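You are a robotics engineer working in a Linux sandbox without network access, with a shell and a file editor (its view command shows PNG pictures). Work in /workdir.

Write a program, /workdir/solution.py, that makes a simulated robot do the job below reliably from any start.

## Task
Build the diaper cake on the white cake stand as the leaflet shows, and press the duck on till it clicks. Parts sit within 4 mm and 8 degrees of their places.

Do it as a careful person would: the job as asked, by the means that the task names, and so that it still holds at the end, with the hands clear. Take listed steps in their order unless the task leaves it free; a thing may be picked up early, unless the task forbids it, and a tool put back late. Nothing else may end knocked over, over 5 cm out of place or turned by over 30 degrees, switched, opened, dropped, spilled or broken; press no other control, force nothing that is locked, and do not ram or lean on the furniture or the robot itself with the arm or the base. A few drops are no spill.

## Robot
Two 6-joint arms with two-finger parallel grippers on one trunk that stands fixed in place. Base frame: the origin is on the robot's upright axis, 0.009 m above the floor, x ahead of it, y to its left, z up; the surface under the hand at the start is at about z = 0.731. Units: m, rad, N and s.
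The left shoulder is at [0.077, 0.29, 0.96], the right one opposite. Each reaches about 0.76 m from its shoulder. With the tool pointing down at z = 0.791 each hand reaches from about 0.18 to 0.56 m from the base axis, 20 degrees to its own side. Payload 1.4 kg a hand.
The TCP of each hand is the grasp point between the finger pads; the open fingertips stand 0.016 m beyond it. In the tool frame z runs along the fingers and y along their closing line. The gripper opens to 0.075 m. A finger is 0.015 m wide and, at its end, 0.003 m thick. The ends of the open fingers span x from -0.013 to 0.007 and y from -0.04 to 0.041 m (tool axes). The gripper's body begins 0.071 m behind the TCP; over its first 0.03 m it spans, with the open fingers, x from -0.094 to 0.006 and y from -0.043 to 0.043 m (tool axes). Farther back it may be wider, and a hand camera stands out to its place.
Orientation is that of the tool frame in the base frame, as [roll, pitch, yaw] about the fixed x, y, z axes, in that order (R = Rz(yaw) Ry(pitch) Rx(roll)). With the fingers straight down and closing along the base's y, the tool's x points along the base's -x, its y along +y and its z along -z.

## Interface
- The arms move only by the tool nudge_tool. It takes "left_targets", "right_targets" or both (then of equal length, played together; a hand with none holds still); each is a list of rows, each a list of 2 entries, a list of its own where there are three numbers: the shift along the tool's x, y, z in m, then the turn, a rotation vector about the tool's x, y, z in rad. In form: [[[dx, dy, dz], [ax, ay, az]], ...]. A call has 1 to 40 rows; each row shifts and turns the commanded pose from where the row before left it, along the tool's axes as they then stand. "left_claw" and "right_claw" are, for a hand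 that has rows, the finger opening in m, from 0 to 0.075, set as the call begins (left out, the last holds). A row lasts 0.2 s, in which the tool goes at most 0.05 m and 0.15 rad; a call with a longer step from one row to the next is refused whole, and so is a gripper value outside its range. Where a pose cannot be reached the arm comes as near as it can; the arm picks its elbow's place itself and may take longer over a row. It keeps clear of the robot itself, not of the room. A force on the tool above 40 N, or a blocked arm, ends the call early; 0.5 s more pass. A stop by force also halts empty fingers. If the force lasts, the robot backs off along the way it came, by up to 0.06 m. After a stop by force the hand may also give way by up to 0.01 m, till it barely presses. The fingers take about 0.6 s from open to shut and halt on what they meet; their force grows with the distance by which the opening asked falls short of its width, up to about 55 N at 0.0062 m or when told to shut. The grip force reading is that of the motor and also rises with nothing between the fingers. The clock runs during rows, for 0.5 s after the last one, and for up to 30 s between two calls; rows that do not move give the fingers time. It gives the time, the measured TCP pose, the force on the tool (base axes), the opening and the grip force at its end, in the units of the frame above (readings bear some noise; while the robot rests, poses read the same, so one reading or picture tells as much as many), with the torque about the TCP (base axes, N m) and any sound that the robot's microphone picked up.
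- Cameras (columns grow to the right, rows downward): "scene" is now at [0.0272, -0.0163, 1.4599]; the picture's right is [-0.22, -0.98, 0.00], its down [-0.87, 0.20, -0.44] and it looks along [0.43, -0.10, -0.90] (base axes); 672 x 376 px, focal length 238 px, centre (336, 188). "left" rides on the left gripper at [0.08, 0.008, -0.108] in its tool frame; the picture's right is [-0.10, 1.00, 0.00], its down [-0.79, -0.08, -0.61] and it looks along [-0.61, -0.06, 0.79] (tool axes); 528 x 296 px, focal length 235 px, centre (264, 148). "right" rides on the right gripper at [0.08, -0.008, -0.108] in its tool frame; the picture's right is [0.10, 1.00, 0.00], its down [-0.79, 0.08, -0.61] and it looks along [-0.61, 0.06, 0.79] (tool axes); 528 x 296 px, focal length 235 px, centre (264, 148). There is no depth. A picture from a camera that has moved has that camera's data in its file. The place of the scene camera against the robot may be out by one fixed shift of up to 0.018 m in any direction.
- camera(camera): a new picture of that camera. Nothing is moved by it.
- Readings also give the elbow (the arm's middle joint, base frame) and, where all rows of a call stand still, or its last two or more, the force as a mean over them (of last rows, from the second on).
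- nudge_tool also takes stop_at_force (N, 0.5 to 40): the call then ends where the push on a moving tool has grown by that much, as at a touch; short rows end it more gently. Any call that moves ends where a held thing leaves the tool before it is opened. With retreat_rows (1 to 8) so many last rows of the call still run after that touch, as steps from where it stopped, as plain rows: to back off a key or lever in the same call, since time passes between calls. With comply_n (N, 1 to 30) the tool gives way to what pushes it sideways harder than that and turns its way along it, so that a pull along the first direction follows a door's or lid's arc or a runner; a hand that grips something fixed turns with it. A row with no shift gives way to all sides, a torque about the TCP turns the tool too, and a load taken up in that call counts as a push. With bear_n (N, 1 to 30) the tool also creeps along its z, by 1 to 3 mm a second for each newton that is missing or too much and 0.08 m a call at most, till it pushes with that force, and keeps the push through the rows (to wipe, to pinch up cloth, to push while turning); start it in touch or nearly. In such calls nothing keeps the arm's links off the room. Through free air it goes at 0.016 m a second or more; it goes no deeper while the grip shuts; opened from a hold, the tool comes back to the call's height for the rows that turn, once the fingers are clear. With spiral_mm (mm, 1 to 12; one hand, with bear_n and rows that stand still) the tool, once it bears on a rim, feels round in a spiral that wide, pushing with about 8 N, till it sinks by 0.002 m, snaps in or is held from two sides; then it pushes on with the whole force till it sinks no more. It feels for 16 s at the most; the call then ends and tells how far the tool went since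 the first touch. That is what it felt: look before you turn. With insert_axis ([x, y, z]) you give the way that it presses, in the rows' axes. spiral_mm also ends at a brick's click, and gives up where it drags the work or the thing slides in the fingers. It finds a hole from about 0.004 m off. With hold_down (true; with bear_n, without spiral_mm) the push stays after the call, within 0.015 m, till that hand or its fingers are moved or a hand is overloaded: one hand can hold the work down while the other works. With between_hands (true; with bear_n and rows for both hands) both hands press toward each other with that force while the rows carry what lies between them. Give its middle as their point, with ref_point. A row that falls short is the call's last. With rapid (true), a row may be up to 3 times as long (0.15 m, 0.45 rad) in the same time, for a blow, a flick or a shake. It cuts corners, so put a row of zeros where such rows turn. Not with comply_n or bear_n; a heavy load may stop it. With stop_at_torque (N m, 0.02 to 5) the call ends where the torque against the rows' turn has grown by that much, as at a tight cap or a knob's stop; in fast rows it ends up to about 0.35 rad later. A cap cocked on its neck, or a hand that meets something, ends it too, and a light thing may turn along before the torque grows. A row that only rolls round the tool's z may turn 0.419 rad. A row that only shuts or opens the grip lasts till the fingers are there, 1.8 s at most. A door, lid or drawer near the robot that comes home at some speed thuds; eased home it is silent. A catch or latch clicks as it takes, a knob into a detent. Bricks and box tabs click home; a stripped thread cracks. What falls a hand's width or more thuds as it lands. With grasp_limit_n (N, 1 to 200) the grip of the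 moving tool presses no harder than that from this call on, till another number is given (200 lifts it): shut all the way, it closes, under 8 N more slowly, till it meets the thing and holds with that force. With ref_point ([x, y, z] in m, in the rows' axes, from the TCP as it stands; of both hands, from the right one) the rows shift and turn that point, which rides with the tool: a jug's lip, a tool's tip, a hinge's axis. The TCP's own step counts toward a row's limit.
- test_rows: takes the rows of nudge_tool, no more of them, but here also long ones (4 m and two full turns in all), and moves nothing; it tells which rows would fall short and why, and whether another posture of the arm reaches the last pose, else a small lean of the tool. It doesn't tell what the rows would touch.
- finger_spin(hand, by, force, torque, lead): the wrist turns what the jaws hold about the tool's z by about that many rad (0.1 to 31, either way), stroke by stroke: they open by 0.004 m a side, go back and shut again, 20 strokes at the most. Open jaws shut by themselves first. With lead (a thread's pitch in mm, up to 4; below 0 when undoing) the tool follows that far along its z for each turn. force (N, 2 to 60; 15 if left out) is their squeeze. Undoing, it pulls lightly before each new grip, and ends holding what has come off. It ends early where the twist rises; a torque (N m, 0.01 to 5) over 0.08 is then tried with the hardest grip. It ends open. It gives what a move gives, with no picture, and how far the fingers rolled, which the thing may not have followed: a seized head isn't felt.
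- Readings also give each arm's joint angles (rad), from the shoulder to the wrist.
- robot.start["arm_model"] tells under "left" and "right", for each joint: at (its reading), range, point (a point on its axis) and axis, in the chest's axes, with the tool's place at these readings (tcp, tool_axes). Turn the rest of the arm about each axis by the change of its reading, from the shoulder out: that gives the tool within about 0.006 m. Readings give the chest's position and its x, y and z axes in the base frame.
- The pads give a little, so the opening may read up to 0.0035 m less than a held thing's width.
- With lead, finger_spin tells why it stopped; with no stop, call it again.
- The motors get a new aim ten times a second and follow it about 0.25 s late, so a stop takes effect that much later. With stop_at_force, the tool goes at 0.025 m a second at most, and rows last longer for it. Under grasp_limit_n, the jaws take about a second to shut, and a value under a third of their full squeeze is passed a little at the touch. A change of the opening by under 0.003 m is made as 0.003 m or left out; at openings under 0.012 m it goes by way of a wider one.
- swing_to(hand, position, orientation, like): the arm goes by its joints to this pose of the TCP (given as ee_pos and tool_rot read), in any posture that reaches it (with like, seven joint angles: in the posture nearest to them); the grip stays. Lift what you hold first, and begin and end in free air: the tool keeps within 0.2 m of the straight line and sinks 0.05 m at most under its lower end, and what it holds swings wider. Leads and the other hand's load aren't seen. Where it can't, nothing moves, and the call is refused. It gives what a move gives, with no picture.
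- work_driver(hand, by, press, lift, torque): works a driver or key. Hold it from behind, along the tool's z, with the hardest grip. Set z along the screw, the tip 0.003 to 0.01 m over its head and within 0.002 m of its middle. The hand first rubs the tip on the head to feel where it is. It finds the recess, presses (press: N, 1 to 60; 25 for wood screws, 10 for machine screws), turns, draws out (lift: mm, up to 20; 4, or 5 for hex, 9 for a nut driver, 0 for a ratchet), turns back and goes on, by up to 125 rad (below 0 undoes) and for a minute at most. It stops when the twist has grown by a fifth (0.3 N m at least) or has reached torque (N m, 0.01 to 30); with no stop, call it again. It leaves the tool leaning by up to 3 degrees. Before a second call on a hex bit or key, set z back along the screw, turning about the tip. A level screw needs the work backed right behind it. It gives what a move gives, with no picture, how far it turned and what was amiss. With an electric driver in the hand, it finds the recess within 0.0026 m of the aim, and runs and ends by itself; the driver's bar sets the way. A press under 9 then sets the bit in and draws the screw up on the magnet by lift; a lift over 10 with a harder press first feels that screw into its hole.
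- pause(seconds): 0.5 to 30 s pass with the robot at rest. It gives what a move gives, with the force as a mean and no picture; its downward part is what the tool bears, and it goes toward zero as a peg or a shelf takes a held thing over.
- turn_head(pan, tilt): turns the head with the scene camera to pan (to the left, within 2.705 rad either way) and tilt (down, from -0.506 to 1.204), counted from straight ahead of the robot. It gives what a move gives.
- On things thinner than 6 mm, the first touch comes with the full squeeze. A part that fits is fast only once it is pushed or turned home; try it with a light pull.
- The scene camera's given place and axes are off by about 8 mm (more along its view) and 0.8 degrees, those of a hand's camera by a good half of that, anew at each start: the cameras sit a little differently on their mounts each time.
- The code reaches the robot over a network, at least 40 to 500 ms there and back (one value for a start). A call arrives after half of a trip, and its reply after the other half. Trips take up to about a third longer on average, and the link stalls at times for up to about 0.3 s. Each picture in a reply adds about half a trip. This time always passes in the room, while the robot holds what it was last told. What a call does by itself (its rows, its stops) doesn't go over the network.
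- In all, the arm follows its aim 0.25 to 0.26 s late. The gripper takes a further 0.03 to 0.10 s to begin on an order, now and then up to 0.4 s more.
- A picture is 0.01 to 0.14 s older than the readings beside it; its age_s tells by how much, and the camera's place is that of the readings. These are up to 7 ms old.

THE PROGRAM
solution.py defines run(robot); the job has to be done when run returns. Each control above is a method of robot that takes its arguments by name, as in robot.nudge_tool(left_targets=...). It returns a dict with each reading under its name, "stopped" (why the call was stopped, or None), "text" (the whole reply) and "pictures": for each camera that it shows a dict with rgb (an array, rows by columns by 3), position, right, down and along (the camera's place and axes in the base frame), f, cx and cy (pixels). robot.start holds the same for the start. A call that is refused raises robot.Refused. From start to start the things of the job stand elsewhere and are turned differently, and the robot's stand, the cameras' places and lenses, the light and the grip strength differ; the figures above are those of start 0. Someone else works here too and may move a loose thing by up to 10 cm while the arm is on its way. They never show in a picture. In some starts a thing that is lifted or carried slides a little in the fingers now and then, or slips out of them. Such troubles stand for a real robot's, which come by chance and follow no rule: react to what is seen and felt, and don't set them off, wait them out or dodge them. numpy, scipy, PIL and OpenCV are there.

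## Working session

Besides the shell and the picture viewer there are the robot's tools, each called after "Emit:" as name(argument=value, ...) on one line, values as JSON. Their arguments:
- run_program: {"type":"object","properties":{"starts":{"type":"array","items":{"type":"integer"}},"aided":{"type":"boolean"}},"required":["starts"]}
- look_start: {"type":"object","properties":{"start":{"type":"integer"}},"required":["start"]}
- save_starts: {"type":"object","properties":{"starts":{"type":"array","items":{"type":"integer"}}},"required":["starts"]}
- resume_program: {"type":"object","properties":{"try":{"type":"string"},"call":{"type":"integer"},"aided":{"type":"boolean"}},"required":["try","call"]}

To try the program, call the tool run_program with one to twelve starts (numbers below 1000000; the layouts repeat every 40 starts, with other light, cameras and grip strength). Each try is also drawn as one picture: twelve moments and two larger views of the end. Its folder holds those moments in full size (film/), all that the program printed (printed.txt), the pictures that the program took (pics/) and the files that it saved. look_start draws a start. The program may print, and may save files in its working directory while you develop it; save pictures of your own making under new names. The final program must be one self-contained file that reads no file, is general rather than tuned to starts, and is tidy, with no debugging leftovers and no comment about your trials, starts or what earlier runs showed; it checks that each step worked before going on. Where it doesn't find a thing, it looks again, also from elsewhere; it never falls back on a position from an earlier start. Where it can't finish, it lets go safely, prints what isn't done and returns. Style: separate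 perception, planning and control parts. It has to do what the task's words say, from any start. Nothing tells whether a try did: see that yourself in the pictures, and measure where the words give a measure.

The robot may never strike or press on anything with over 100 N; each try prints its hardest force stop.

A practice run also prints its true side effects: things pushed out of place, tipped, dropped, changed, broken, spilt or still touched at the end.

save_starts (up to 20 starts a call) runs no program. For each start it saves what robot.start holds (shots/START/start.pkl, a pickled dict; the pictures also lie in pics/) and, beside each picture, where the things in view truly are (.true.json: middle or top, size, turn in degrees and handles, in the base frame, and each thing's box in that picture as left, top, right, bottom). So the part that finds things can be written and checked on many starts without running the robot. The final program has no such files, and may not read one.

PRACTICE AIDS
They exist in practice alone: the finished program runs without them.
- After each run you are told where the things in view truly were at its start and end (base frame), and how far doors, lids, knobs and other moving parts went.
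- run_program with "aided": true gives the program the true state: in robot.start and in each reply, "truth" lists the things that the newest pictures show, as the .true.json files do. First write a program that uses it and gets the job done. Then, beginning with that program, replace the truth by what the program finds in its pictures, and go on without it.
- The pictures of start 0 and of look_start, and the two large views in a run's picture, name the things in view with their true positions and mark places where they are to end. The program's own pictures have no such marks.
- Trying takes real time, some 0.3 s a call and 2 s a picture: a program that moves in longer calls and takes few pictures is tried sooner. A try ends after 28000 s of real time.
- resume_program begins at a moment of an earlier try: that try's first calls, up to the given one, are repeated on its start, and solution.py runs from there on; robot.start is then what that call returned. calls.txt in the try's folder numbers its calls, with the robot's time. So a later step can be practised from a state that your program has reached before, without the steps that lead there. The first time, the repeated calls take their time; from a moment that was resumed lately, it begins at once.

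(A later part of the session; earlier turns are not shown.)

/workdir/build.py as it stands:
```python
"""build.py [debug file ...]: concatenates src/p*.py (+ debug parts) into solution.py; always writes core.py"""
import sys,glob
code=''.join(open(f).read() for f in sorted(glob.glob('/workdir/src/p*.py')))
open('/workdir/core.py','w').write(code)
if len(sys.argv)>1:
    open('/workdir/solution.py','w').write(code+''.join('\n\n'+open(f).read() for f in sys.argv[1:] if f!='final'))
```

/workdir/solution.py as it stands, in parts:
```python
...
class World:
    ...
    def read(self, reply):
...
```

Emit:
run_program(starts=[3029,3069,3109,3068,3036,3037,3038,3039,3076,3077,3078,3079], aided=true)

```text
start 3029: the program ran to its end; ended at 1042 s after 611 calls; force stops 0; side effects: none; picture: runs/061_start3029/film.png
truly, at the start (base frame, m): cake stand middle [0.388, -0.167, 0.839], turned -105.0 degrees; ribbon band middle [0.483, 0.054, 0.757], turned -99.0 degrees; cake tier middle [0.539, -0.419, 0.756], turned -135.0 degrees; diaper roll middle [0.245, -0.092, 0.777], turned 65.0 degrees; diaper roll middle [0.304, 0.213, 0.777], turned 95.0 degrees; diaper roll middle [0.53, 0.221, 0.777], turned -81.0 degrees; diaper roll middle [0.245, 0.071, 0.777], turned -143.0 degrees; diaper roll middle [0.4, 0.226, 0.777], turned -96.0 degrees; diaper roll middle [0.318, 0.019, 0.777], turned 27.0 degrees; diaper roll middle [0.379, 0.298, 0.777], turned -22.0 degrees; terry roll middle [0.208, -0.304, 0.777], turned 20.0 degrees; terry roll middle [0.217, -0.22, 0.777], turned -134.0 degrees; terry roll middle [0.194, -0.425, 0.777], turned 54.0 degrees; terry roll middle [0.38, -0.353, 0.777], turned 90.0 degrees; duck topper middle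 [0.368, -0.491, 0.751], turned 100.0 degrees
truly, at the end (base frame, m): cake stand middle [0.388, -0.167, 0.839], turned -105.0 degrees; ribbon band middle [0.39, -0.168, 0.773], turned 71.0 degrees; cake tier middle [0.389, -0.168, 0.862], turned 70.0 degrees; diaper roll middle [0.38, -0.215, 0.798], turned -35.0 degrees; diaper roll middle [0.342, -0.152, 0.798], turned -99.0 degrees; diaper roll middle [0.371, -0.118, 0.798], turned 138.0 degrees; diaper roll middle [0.344, -0.194, 0.798], turned 8.0 degrees; diaper roll middle [0.413, -0.125, 0.798], turned -18.0 degrees; terry roll middle [0.36, -0.179, 0.887], turned 91.0 degrees; terry roll middle [0.401, -0.194, 0.887], turned 146.0 degrees; terry roll middle [0.375, -0.14, 0.887], turned -144.0 degrees; terry roll middle [0.416, -0.155, 0.887], turned 123.0 degrees; duck topper middle [0.388, -0.166, 0.967], turned 72.0 degrees; wide purple spool middle [0.386, 0.485, 0.769], turned -9.0 degrees; wide pink spool middle [0.397, 0.552, 0.769], turned -9.0 degrees; wide teal spool middle [0.407, 0.619, 0.769], turned -9.0 degrees
The cake is built and the duck has clicked.

start 3069: the program ran to its end; ended at 1165 s after 657 calls; force stops 0; side effects: none; picture: runs/061_start3069/film.png
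truly, at the start (base frame, m): cake stand middle [0.388, -0.167, 0.84], turned -105.0 degrees; ribbon band middle [0.483, 0.054, 0.758], turned -99.0 degrees; cake tier middle [0.539, -0.419, 0.757], turned -135.0 degrees; diaper roll middle [0.245, -0.092, 0.778], turned 65.0 degrees; diaper roll middle [0.304, 0.213, 0.778], turned 95.0 degrees; diaper roll middle [0.53, 0.221, 0.778], turned -81.0 degrees; diaper roll middle [0.245, 0.071, 0.778], turned -143.0 degrees; diaper roll middle [0.4, 0.226, 0.778], turned -96.0 degrees; diaper roll middle [0.318, 0.019, 0.778], turned 27.0 degrees; diaper roll middle [0.379, 0.298, 0.778], turned -22.0 degrees; terry roll middle [0.208, -0.304, 0.778], turned 20.0 degrees; terry roll middle [0.217, -0.22, 0.778], turned -134.0 degrees; terry roll middle [0.194, -0.425, 0.778], turned 54.0 degrees; terry roll middle [0.38, -0.353, 0.778], turned 90.0 degrees; duck topper middle [0.368, -0.491, 0.752], turned 100.0 degrees
truly, at the end (base frame, m): cake stand middle [0.388, -0.167, 0.84], turned -105.0 degrees; ribbon band middle [0.391, -0.168, 0.774], turned 73.0 degrees; cake tier middle [0.388, -0.168, 0.863], turned 72.0 degrees; diaper roll middle [0.341, -0.151, 0.799], turned 120.0 degrees; diaper roll middle [0.368, -0.12, 0.799], turned 144.0 degrees; diaper roll middle [0.346, -0.193, 0.799], turned 5.0 degrees; diaper roll middle [0.413, -0.125, 0.799], turned -13.0 degrees; terry roll middle [0.361, -0.181, 0.888], turned 87.0 degrees; terry roll middle [0.402, -0.194, 0.888], turned 133.0 degrees; terry roll middle [0.375, -0.141, 0.888], turned -142.0 degrees; terry roll middle [0.416, -0.154, 0.888], turned 123.0 degrees; duck topper middle [0.388, -0.166, 0.968], turned 74.0 degrees; wide purple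 spool middle [0.386, 0.485, 0.77], turned -9.0 degrees; wide pink spool middle [0.397, 0.552, 0.77], turned -9.0 degrees; wide teal spool middle [0.407, 0.619, 0.77], turned -9.0 degrees; spool rest middle [0.402, 0.585, 0.742], turned -99.0 degrees
The cake is built and the duck has clicked.

start 3109: the program ran to its end; ended at 1307 s after 784 calls; force stops 0; side effects: none; picture: runs/061_start3109/film.png
truly, at the start (base frame, m): cake stand middle [0.388, -0.167, 0.851], turned -105.0 degrees; ribbon band middle [0.483, 0.054, 0.769], turned -99.0 degrees; cake tier middle [0.539, -0.419, 0.768], turned -135.0 degrees; diaper roll middle [0.245, -0.092, 0.789], turned 65.0 degrees; diaper roll middle [0.304, 0.213, 0.789], turned 95.0 degrees; diaper roll middle [0.53, 0.221, 0.789], turned -81.0 degrees; diaper roll middle [0.245, 0.071, 0.789], turned -143.0 degrees; diaper roll middle [0.4, 0.226, 0.789], turned -96.0 degrees; diaper roll middle [0.318, 0.019, 0.789], turned 27.0 degrees; diaper roll middle [0.379, 0.298, 0.789], turned -22.0 degrees; terry roll middle [0.208, -0.304, 0.789], turned 20.0 degrees; terry roll middle [0.217, -0.22, 0.789], turned -134.0 degrees; terry roll middle [0.194, -0.425, 0.789], turned 54.0 degrees; terry roll middle [0.38, -0.353, 0.789], turned 90.0 degrees; duck topper middle [0.368, -0.491, 0.763], turned 100.0 degrees; diaper cake leaflet middle [0.715, -0.058, 0.879], turned -94.0 degrees
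truly, at the end (base frame, m): cake stand middle [0.388, -0.167, 0.851], turned -105.0 degrees; ribbon band middle [0.388, -0.164, 0.785], turned 152.0 degrees; cake tier middle [0.387, -0.167, 0.874], turned 151.0 degrees; diaper roll middle [0.364, -0.213, 0.81], turned -49.0 degrees; diaper roll middle [0.391, -0.117, 0.81], turned 17.0 degrees; diaper roll middle [0.352, -0.134, 0.81], turned 168.0 degrees; diaper roll middle [0.339, -0.174, 0.81], turned 36.0 degrees; terry roll middle [0.359, -0.177, 0.899], turned 76.0 degrees; terry roll middle [0.418, -0.158, 0.899], turned -137.0 degrees; terry roll middle [0.396, -0.197, 0.899], turned -15.0 degrees; terry roll middle [0.378, -0.139, 0.899], turned -179.0 degrees; duck topper middle [0.387, -0.167, 0.978], turned 148.0 degrees; wide purple spool middle [0.386, 0.485, 0.781], turned -9.0 degrees; wide pink spool middle [0.397, 0.552, 0.781], turned -9.0 degrees; wide teal spool middle [0.407, 0.619, 0.781], turned -9.0 degrees; spool rest middle [0.402, 0.585, 0.753], turned -99.0 degrees
The cake is built and the duck has clicked.

start 3068: the program ran to its end; ended at 1182 s after 622 calls; force stops 0; side effects: none; picture: runs/061_start3068/film.png
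truly, at the start (base frame, m): cake stand middle [0.519, 0.024, 0.846], turned 116.0 degrees; ribbon band middle [0.532, 0.252, 0.764], turned -72.0 degrees; cake tier middle [0.67, -0.178, 0.763], turned -19.0 degrees; diaper roll middle [0.37, 0.271, 0.783], turned -23.0 degrees; diaper roll middle [0.3, 0.335, 0.783], turned -136.0 degrees; diaper roll middle [0.341, 0.018, 0.783], turned 167.0 degrees; diaper roll middle [0.266, 0.189, 0.783], turned 44.0 degrees; diaper roll middle [0.305, 0.409, 0.783], turned 175.0 degrees; diaper roll middle [0.297, 0.099, 0.783], turned -141.0 degrees; diaper roll middle [0.49, 0.401, 0.783], turned -41.0 degrees; terry roll middle [0.385, -0.142, 0.783], turned 6.0 degrees; terry roll middle [0.271, 0.0, 0.783], turned 106.0 degrees; terry roll middle [0.426, -0.298, 0.783], turned 6.0 degrees; terry roll middle [0.349, -0.305, 0.783], turned 89.0 degrees; duck topper middle [0.485, -0.381, 0.757], turned -70.0 degrees; diaper cake leaflet middle [0.73, 0.345, 0.873], turned -77.0 degrees
truly, at the end (base frame, m): cake stand middle [0.519, 0.024, 0.846], turned 116.0 degrees; ribbon band middle [0.522, 0.022, 0.78], turned 59.0 degrees; cake tier middle [0.521, 0.023, 0.869], turned 58.0 degrees; diaper roll middle [0.515, 0.073, 0.804], turned 153.0 degrees; diaper roll middle [0.476, 0.047, 0.804], turned 170.0 degrees; diaper roll middle [0.503, -0.024, 0.804], turned 10.0 degrees; diaper roll middle [0.473, 0.006, 0.804], turned -79.0 degrees; terry roll middle [0.512, 0.053, 0.893], turned 123.0 degrees; terry roll middle [0.527, -0.005, 0.893], turned 67.0 degrees; terry roll middle [0.49, 0.014, 0.893], turned 68.0 degrees; duck topper middle [0.52, 0.025, 0.973], turned 59.0 degrees; wide purple spool middle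 [0.197, 0.613, 0.775], turned 14.0 degrees; wide pink spool middle [0.181, 0.679, 0.775], turned 14.0 degrees; narrow yellow spool middle [0.32, 0.637, 0.775], turned 14.0 degrees; narrow red spool middle [0.307, 0.689, 0.775], turned 14.0 degrees; wide teal spool middle [0.164, 0.744, 0.775], turned 14.0 degrees
The cake is built and the duck has clicked.

start 3036: the program ran to its end; ended at 1406 s after 663 calls; force stops 0; side effects: none; picture: runs/061_start3036/film.png
truly, at the start (base frame, m): cake stand middle [0.475, -0.181, 0.842], turned -102.0 degrees; ribbon band middle [0.587, 0.035, 0.76], turned 76.0 degrees; cake tier middle [0.655, -0.331, 0.759], turned 96.0 degrees; diaper roll middle [0.396, 0.005, 0.78], turned 3.0 degrees; diaper roll middle [0.435, 0.124, 0.78], turned -51.0 degrees; diaper roll middle [0.63, -0.197, 0.78], turned -28.0 degrees; diaper roll middle [0.329, -0.099, 0.78], turned 18.0 degrees; diaper roll middle [0.566, 0.173, 0.78], turned -27.0 degrees; diaper roll middle [0.398, 0.288, 0.78], turned 136.0 degrees; diaper roll middle [0.451, 0.197, 0.78], turned -143.0 degrees; terry roll middle [0.311, -0.178, 0.78], turned -28.0 degrees; terry roll middle [0.392, -0.37, 0.78], turned 117.0 degrees; terry roll middle [0.484, -0.399, 0.78], turned 86.0 degrees; terry roll middle [0.367, -0.536, 0.78], turned -97.0 degrees; duck topper middle [0.233, -0.595, 0.754], turned 82.0 degrees; wide purple spool middle [0.516, 0.489, 0.772], turned -12.0 degrees
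truly, at the end (base frame, m): cake stand middle [0.475, -0.181, 0.842], turned -102.0 degrees; ribbon band middle [0.477, -0.182, 0.776], turned 75.0 degrees; cake tier middle [0.476, -0.181, 0.865], turned 75.0 degrees; diaper roll middle [0.435, -0.212, 0.801], turned -38.0 degrees; diaper roll middle [0.473, -0.231, 0.801], turned -46.0 degrees; diaper roll middle [0.498, -0.136, 0.801], turned -109.0 degrees; diaper roll middle [0.454, -0.136, 0.801], turned 83.0 degrees; diaper roll middle [0.427, -0.168, 0.801], turned -176.0 degrees; terry roll middle [0.448, -0.196, 0.89], turned -41.0 degrees; terry roll middle [0.49, -0.206, 0.89], turned -180.0 degrees; terry roll middle [0.502, -0.166, 0.89], turned 115.0 degrees; terry roll middle [0.459, -0.154, 0.89], turned -90.0 degrees; duck topper middle [0.475, -0.18, 0.97], turned 74.0 degrees
The cake is built and the duck has clicked.

start 3037: the program ran to its end; ended at 1282 s after 746 calls; force stops 0; side effects: none; picture: runs/061_start3037/film.png
truly, at the start (base frame, m): cake stand middle [0.566, -0.032, 0.845], turned -11.0 degrees; ribbon band middle [0.641, 0.176, 0.762], turned -102.0 degrees; cake tier middle [0.741, -0.279, 0.761], turned 73.0 degrees; diaper roll middle [0.39, 0.097, 0.782], turned -43.0 degrees; diaper roll middle [0.414, 0.318, 0.782], turned -82.0 degrees; diaper roll middle [0.42, 0.391, 0.782], turned -29.0 degrees; diaper roll middle [0.687, 0.323, 0.782], turned -32.0 degrees; diaper roll middle [0.478, 0.204, 0.782], turned -9.0 degrees; diaper roll middle [0.393, 0.228, 0.782], turned -92.0 degrees; diaper roll middle [0.531, 0.333, 0.782], turned 94.0 degrees; terry roll middle [0.458, -0.381, 0.782], turned -87.0 degrees; terry roll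 middle [0.602, -0.369, 0.782], turned 50.0 degrees; terry roll middle [0.46, -0.173, 0.782], turned -120.0 degrees; terry roll middle [0.333, -0.402, 0.782], turned -84.0 degrees; duck topper middle [0.347, -0.251, 0.756], turned -31.0 degrees
truly, at the end (base frame, m): cake stand middle [0.566, -0.031, 0.845], turned -11.0 degrees; ribbon band middle [0.568, -0.029, 0.778], turned 151.0 degrees; cake tier middle [0.567, -0.031, 0.867], turned 150.0 degrees; diaper roll middle [0.516, -0.037, 0.803], turned 171.0 degrees; diaper roll middle [0.529, 0.003, 0.803], turned -29.0 degrees; diaper roll middle [0.543, -0.075, 0.803], turned -46.0 degrees; diaper roll middle [0.569, 0.019, 0.803], turned 26.0 degrees; terry roll middle [0.575, -0.061, 0.892], turned 10.0 degrees; terry roll middle [0.596, -0.021, 0.892], turned 99.0 degrees; terry roll middle [0.558, -0.001, 0.892], turned -112.0 degrees; terry roll middle [0.537, -0.04, 0.892], turned -45.0 degrees; duck topper middle [0.566, -0.031, 0.972], turned 152.0 degrees
The cake is built and the duck has clicked.

start 3038: the program ran to its end; ended at 1095 s after 614 calls; force stops 0; side effects: none; picture: runs/061_start3038/film.png
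truly, at the start (base frame, m): cake stand middle [0.45, 0.005, 0.85], turned -89.0 degrees; ribbon band middle [0.523, 0.244, 0.768], turned -177.0 degrees; cake tier middle [0.602, -0.23, 0.767], turned 119.0 degrees; diaper roll middle [0.382, 0.253, 0.787], turned 117.0 degrees; diaper roll middle [0.308, 0.184, 0.787], turned 6.0 degrees; diaper roll middle [0.397, 0.163, 0.787], turned 72.0 degrees; diaper roll middle [0.281, -0.005, 0.787], turned 174.0 degrees; diaper roll middle [0.296, 0.08, 0.787], turned -18.0 degrees; diaper roll middle [0.303, 0.393, 0.787], turned 159.0 degrees; diaper roll middle [0.465, 0.402, 0.787], turned 53.0 degrees; terry roll middle [0.498, -0.431, 0.787], turned 59.0 degrees; terry roll middle [0.357, -0.327, 0.787], turned 39.0 degrees; terry roll middle [0.285, -0.078, 0.787], turned -95.0 degrees; terry roll middle [0.276, -0.211, 0.787], turned -97.0 degrees; duck topper middle [0.386, -0.201, 0.761], turned -180.0 degrees
truly, at the end (base frame, m): cake stand middle [0.45, 0.005, 0.85], turned -89.0 degrees; ribbon band middle [0.452, 0.006, 0.784], turned 127.0 degrees; cake tier middle [0.451, 0.005, 0.873], turned 126.0 degrees; diaper roll middle [0.401, 0.017, 0.808], turned 24.0 degrees; diaper roll middle [0.447, -0.045, 0.808], turned -33.0 degrees; diaper roll middle [0.43, 0.052, 0.808], turned -161.0 degrees; diaper roll middle [0.411, -0.024, 0.808], turned 18.0 degrees; terry roll middle [0.42, 0.009, 0.897], turned 95.0 degrees; terry roll middle [0.445, -0.026, 0.897], turned 119.0 degrees; terry roll middle [0.454, 0.034, 0.897], turned -111.0 degrees; terry roll middle [0.48, 0.0, 0.897], turned -50.0 degrees; duck topper middle [0.45, 0.005, 0.977], turned 122.0 degrees; wide purple spool middle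 [0.382, 0.66, 0.779], turned -1.0 degrees; wide pink spool middle [0.383, 0.728, 0.779], turned -1.0 degrees; spool rest middle [0.384, 0.761, 0.752], turned -91.0 degrees; wide teal spool middle [0.385, 0.795, 0.779], turned -1.0 degrees
The cake is built and the duck has clicked.

start 3039: the program ran to its end; ended at 1169 s after 682 calls; force stops 0; side effects: none; picture: runs/061_start3039/film.png
truly, at the start (base frame, m): cake stand middle [0.575, -0.075, 0.852], turned -109.0 degrees; ribbon band middle [0.682, 0.148, 0.77], turned -77.0 degrees; cake tier middle [0.649, -0.354, 0.769], turned 170.0 degrees; diaper roll middle [0.353, -0.255, 0.79], turned 101.0 degrees; diaper roll middle [0.403, 0.041, 0.79], turned 148.0 degrees; diaper roll middle [0.354, -0.124, 0.79], turned 15.0 degrees; diaper roll middle [0.473, 0.141, 0.79], turned 92.0 degrees; diaper roll middle [0.559, 0.37, 0.79], turned -34.0 degrees; diaper roll middle [0.52, 0.262, 0.79], turned -111.0 degrees; diaper roll middle [0.392, 0.194, 0.79], turned -70.0 degrees; terry roll middle [0.412, -0.311, 0.79], turned -114.0 degrees; terry roll middle [0.378, -0.032, 0.79], turned -60.0 degrees; terry roll middle [0.476, -0.22, 0.79], turned -90.0 degrees; terry roll middle [0.316, -0.395, 0.79], turned 153.0 degrees; duck topper middle [0.517, -0.318, 0.764], turned -5.0 degrees; wide purple spool middle [0.571, 0.581, 0.782], turned -11.0 degrees
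truly, at the end (base frame, m): cake stand middle [0.575, -0.075, 0.852], turned -109.0 degrees; ribbon band middle [0.576, -0.072, 0.786], turned 146.0 degrees; cake tier middle [0.574, -0.073, 0.875], turned 148.0 degrees; diaper roll middle [0.54, -0.037, 0.811], turned 62.0 degrees; diaper roll middle [0.547, -0.115, 0.811], turned 60.0 degrees; diaper roll middle [0.582, -0.024, 0.811], turned -78.0 degrees; diaper roll middle [0.526, -0.076, 0.811], turned 173.0 degrees; terry roll middle [0.569, -0.046, 0.9], turned -100.0 degrees; terry roll middle [0.581, -0.105, 0.9], turned -41.0 degrees; terry roll middle [0.604, -0.067, 0.9], turned -80.0 degrees; terry roll middle [0.544, -0.081, 0.9], turned -129.0 degrees; duck topper middle [0.574, -0.074, 0.98], turned 148.0 degrees
The cake is built and the duck has clicked.

start 3076: the program ran to its end; ended at 1204 s after 708 calls; force stops 0; side effects: none; picture: runs/061_start3076/film.png
truly, at the start (base frame, m): cake stand middle [0.475, -0.181, 0.844], turned -102.0 degrees; ribbon band middle [0.587, 0.035, 0.762], turned 76.0 degrees; cake tier middle [0.655, -0.331, 0.761], turned 96.0 degrees; diaper roll middle [0.396, 0.005, 0.781], turned 3.0 degrees; diaper roll middle [0.435, 0.124, 0.781], turned -51.0 degrees; diaper roll middle [0.63, -0.197, 0.781], turned -28.0 degrees; diaper roll middle [0.329, -0.099, 0.781], turned 18.0 degrees; diaper roll middle [0.566, 0.173, 0.781], turned -27.0 degrees; diaper roll middle [0.398, 0.288, 0.781], turned 136.0 degrees; diaper roll middle [0.451, 0.197, 0.781], turned -143.0 degrees; terry roll middle [0.311, -0.178, 0.781], turned -28.0 degrees; terry roll middle [0.392, -0.37, 0.781], turned 117.0 degrees; terry roll middle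 [0.484, -0.399, 0.781], turned 86.0 degrees; terry roll middle [0.367, -0.536, 0.781], turned -97.0 degrees; wide purple spool middle [0.516, 0.489, 0.773], turned -12.0 degrees; wide pink spool middle [0.53, 0.555, 0.773], turned -12.0 degrees
truly, at the end (base frame, m): cake stand middle [0.475, -0.181, 0.844], turned -102.0 degrees; ribbon band middle [0.476, -0.182, 0.778], turned 77.0 degrees; cake tier middle [0.475, -0.181, 0.867], turned 76.0 degrees; diaper roll middle [0.436, -0.212, 0.802], turned -65.0 degrees; diaper roll middle [0.497, -0.135, 0.802], turned -95.0 degrees; diaper roll middle [0.424, -0.169, 0.802], turned 79.0 degrees; diaper roll middle [0.453, -0.135, 0.802], turned -147.0 degrees; terry roll middle [0.448, -0.198, 0.891], turned -30.0 degrees; terry roll middle [0.458, -0.155, 0.891], turned 102.0 degrees; terry roll middle [0.502, -0.165, 0.891], turned 117.0 degrees; terry roll middle [0.491, -0.207, 0.891], turned 21.0 degrees; duck topper middle [0.475, -0.18, 0.971], turned 79.0 degrees
The cake is built and the duck has clicked.

start 3077: the program ran to its end; ended at 1220 s after 784 calls; force stops 0; side effects: none; picture: runs/061_start3077/film.png
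truly, at the start (base frame, m): cake stand middle [0.566, -0.031, 0.843], turned -11.0 degrees; ribbon band middle [0.641, 0.176, 0.761], turned -102.0 degrees; cake tier middle [0.741, -0.279, 0.76], turned 73.0 degrees; diaper roll middle [0.39, 0.097, 0.78], turned -43.0 degrees; diaper roll middle [0.414, 0.318, 0.78], turned -82.0 degrees; diaper roll middle [0.42, 0.391, 0.78], turned -29.0 degrees; diaper roll middle [0.687, 0.323, 0.78], turned -32.0 degrees; diaper roll middle [0.478, 0.205, 0.78], turned -9.0 degrees; diaper roll middle [0.393, 0.228, 0.78], turned -92.0 degrees; diaper roll middle [0.53, 0.333, 0.78], turned 95.0 degrees; terry roll middle [0.458, -0.381, 0.78], turned -87.0 degrees; terry roll middle [0.603, -0.369, 0.78], turned 50.0 degrees; terry roll middle [0.46, -0.173, 0.78], turned -120.0 degrees; terry roll middle [0.333, -0.402, 0.78], turned -84.0 degrees; duck topper middle [0.347, -0.251, 0.754], turned -31.0 degrees; wide purple spool middle [0.528, 0.617, 0.772], turned -8.0 degrees
truly, at the end (base frame, m): cake stand middle [0.566, -0.031, 0.843], turned -11.0 degrees; ribbon band middle [0.567, -0.029, 0.777], turned 151.0 degrees; cake tier middle [0.566, -0.03, 0.866], turned 149.0 degrees; diaper roll middle [0.517, -0.037, 0.801], turned 169.0 degrees; diaper roll middle [0.53, 0.003, 0.801], turned -26.0 degrees; diaper roll middle [0.544, -0.074, 0.801], turned -52.0 degrees; diaper roll middle [0.569, 0.018, 0.801], turned 11.0 degrees; terry roll middle [0.575, -0.06, 0.89], turned 12.0 degrees; terry roll middle [0.597, -0.023, 0.89], turned 99.0 degrees; terry roll middle [0.558, -0.002, 0.89], turned -110.0 degrees; terry roll middle [0.538, -0.04, 0.89], turned -43.0 degrees; duck topper middle [0.565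, -0.031, 0.97], turned 152.0 degrees
The cake is built and the duck has clicked.

start 3078: the program ran to its end; ended at 1449 s after 690 calls; force stops 0; side effects: none; picture: runs/061_start3078/film.png
truly, at the start (base frame, m): cake stand middle [0.45, 0.005, 0.849], turned -89.0 degrees; ribbon band middle [0.523, 0.244, 0.767], turned -177.0 degrees; cake tier middle [0.602, -0.23, 0.766], turned 119.0 degrees; diaper roll middle [0.382, 0.253, 0.786], turned 117.0 degrees; diaper roll middle [0.308, 0.184, 0.786], turned 6.0 degrees; diaper roll middle [0.397, 0.163, 0.786], turned 72.0 degrees; diaper roll middle [0.281, -0.005, 0.786], turned 174.0 degrees; diaper roll middle [0.296, 0.08, 0.786], turned -18.0 degrees; diaper roll middle [0.303, 0.393, 0.786], turned 159.0 degrees; diaper roll middle [0.465, 0.402, 0.786], turned 53.0 degrees; terry roll middle [0.498, -0.431, 0.786], turned 59.0 degrees; terry roll middle [0.357, -0.327, 0.786], turned 39.0 degrees; terry roll middle [0.285, -0.078, 0.786], turned -95.0 degrees; terry roll middle [0.276, -0.211, 0.786], turned -97.0 degrees; duck topper middle [0.386, -0.201, 0.76], turned -180.0 degrees
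truly, at the end (base frame, m): cake stand middle [0.45, 0.005, 0.849], turned -89.0 degrees; ribbon band middle [0.453, 0.006, 0.783], turned 128.0 degrees; cake tier middle [0.451, 0.005, 0.872], turned 128.0 degrees; diaper roll middle [0.448, -0.045, 0.807], turned 58.0 degrees; diaper roll middle [0.402, 0.015, 0.807], turned 178.0 degrees; diaper roll middle [0.428, 0.05, 0.807], turned -161.0 degrees; diaper roll middle [0.411, -0.026, 0.807], turned 17.0 degrees; terry roll middle [0.418, 0.009, 0.896], turned 93.0 degrees; terry roll middle [0.445, -0.026, 0.896], turned 126.0 degrees; terry roll middle [0.455, 0.034, 0.896], turned -105.0 degrees; terry roll middle [0.481, 0.001, 0.896], turned -45.0 degrees; duck topper middle [0.45, 0.005, 0.976], turned 124.0 degrees; wide purple spool middle [0.382, 0.66, 0.778], turned -1.0 degrees; wide pink spool middle [0.383, 0.728, 0.778], turned -1.0 degrees; spool rest middle [0.384, 0.761, 0.751], turned -91.0 degrees; wide teal spool middle [0.385, 0.795, 0.778], turned -1.0 degrees
The cake is built and the duck has clicked.

start 3079: the program ran to its end; ended at 1235 s after 646 calls; force stops 0; side effects: none; picture: runs/061_start3079/film.png
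truly, at the start (base frame, m): cake stand middle [0.535, -0.016, 0.852], turned -109.0 degrees; ribbon band middle [0.642, 0.206, 0.77], turned -77.0 degrees; cake tier middle [0.61, -0.295, 0.769], turned 170.0 degrees; diaper roll middle [0.313, -0.197, 0.789], turned 101.0 degrees; diaper roll middle [0.363, 0.099, 0.789], turned 148.0 degrees; diaper roll middle [0.314, -0.066, 0.789], turned 15.0 degrees; diaper roll middle [0.433, 0.2, 0.789], turned 92.0 degrees; diaper roll middle [0.519, 0.428, 0.789], turned -34.0 degrees; diaper roll middle [0.48, 0.32, 0.789], turned -111.0 degrees; diaper roll middle [0.352, 0.252, 0.789], turned -70.0 degrees; terry roll middle [0.372, -0.252, 0.789], turned -114.0 degrees; terry roll middle [0.338, 0.026, 0.789], turned -60.0 degrees; terry roll middle [0.436, -0.162, 0.789], turned -90.0 degrees; terry roll middle [0.276, -0.337, 0.789], turned 153.0 degrees; duck topper middle [0.477, -0.26, 0.763], turned -5.0 degrees
truly, at the end (base frame, m): cake stand middle [0.535, -0.016, 0.852], turned -109.0 degrees; ribbon band middle [0.537, -0.015, 0.786], turned 136.0 degrees; cake tier middle [0.535, -0.015, 0.875], turned 137.0 degrees; diaper roll middle [0.541, -0.065, 0.81], turned 156.0 degrees; diaper roll middle [0.508, 0.026, 0.81], turned 49.0 degrees; diaper roll middle [0.5, -0.051, 0.81], turned 49.0 degrees; diaper roll middle [0.549, 0.031, 0.81], turned -114.0 degrees; diaper roll middle [0.486, -0.011, 0.81], turned 157.0 degrees; terry roll middle [0.536, -0.046, 0.899], turned -28.0 degrees; terry roll middle [0.566, -0.014, 0.899], turned -95.0 degrees; terry roll middle [0.534, 0.014, 0.899], turned -88.0 degrees; terry roll middle [0.506, -0.017, 0.899], turned -132.0 degrees; duck topper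 middle [0.534, -0.015, 0.979], turned 139.0 degrees
The cake is built and the duck has clicked.
```

```bash
cd /workdir && python score.py 61; grep -c FAILED runs/061*/trace.txt
```

```text
3029 diapers [1.6 2.1 1.6 2.3 2.3 1.9 2.2] terry [1.  1.2 1.2 1. ] (by band's turn max 3.0) tilt 0 band 0.8/0/1° tier 0.7/0/0° duck 0.4/1/2° snap
3036 diapers [1.4 0.8 1.2 0.7 0.9 0.8 0.6] terry [0.8 1.9 0.8 0.4] (by band's turn max 1.9) tilt 0 band 0.9/0/-0° tier 0.3/0/-0° duck 0.4/1/-2° snap
3037 diapers [0.5 0.3 1.4 2.5 0.8 1.2 0.4] terry [0.5 1.5 0.6 0.9] (by band's turn max 2.5) tilt 0 band 0.8/-1/0° tier 1.0/-1/-1° duck 0.7/0/1° snap
3038 diapers [1.4 0.9 1.1 1.6 0.8 1.4 1.2] terry [1.1 0.4 1.8 0.6] (by band's turn max 2.0) tilt 0 band 0.9/0/1° tier 0.6/0/0° duck 0.7/0/-4° snap
3039 diapers [0.8 3.1 0.4 2.1 1.4 1.8 3.2] terry [1.4 0.4 2.4 0.6] (by band's turn max 3.4) tilt 0 band 0.8/0/-0° tier 1.9/0/2° duck 0.7/1/2° snap
3068 diapers [0.8 0.7 1.2 2.8 2.4 1.  0.7] terry [0.6 1.2 1.1 2.6] (by band's turn max 2.7) tilt 0 band 0.6/0/-0° tier 1.2/0/-1° duck 0.8/0/-0° snap
3069 diapers [1.7 0.1 2.5 1.9 3.2 0.9 1.1] terry [0.9 0.9 1.9 0.7] (by band's turn max 3.7) tilt 0 band 0.2/0/2° tier 1.2/0/1° duck 0.4/1/3° snap
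3076 diapers [0.5 1.1 0.1 1.3 1.3 2.7 1.3] terry [0.9 0.6 0.8 0.5] (by band's turn max 2.7) tilt 0 band 2.0/0/0° tier 1.0/0/-1° duck 0.3/0/2° snap
3077 diapers [1.7 0.3 1.1 2.1 1.1 2.3 0.6] terry [1.  1.2 0.9 1.9] (by band's turn max 2.3) tilt 0 band 0.8/0/0° tier 0.5/0/-2° duck 0.5/0/1° snap
3078 diapers [1.7 0.7 0.4 1.5 1.6 0.9 0.4] terry [1.3 1.2 2.2 0.3] (by band's turn max 2.2) tilt 0 band 1.1/0/0° tier 0.7/0/0° duck 0.7/0/-4° snap
3079 diapers [1.5 0.8 0.9 0.8 1.3 1.2 0.9] terry [1.  1.2 1.  2. ] (by band's turn max 2.0) tilt 0 band 1.2/0/-0° tier 0.7/0/0° duck 0.7/0/2° snap
3109 diapers [1.3 1.6 1.4 2.5 0.4 1.  1.3] terry [1.7 0.5 0.6 2.3] (by band's turn max 2.2) tilt 0 band 1.5/0/1° tier 1.7/0/0° duck 0.6/0/-3° snap
runs/061_start3029/trace.txt:0
runs/061_start3036/trace.txt:0
runs/061_start3037/trace.txt:0
runs/061_start3038/trace.txt:0
runs/061_start3039/trace.txt:0
runs/061_start3068/trace.txt:0
runs/061_start3069/trace.txt:0
runs/061_start3076/trace.txt:0
runs/061_start3077/trace.txt:0
runs/061_start3078/trace.txt:0
runs/061_start3079/trace.txt:0
runs/061_start3109/trace.txt:0
```

```bash
cd /workdir && python build.py final && awk 'length($0)>120' solution.py && python -c "import solution"; grep -n -i "trial\|earlier\|debug\|TODO\|\bruns\b\|starts" solution.py; cp solution.py final_v6.py; rm -rf src_v11; cp -r src src_v11; python - <<'E'
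import ast,re
s=open('/workdir/solution.py').read();t=ast.parse(s)
names=[n.name for n in ast.walk(t) if isinstance(n,(ast.FunctionDef,ast.ClassDef))]+[x.id for n in t.body if isinstance(n,ast.Assign) for tg in n.targets for x in ast.walk(tg) if isinstance(x,ast.Name)]
print('unused:',[n for n in set(names) if len(re.findall(r'\b'+n+r'\b',s))<2])
E
```

```text
1950:        """Runs up to the pose, each joint the way it turns for going down, till the tool is there."""
unused: ['run']
```

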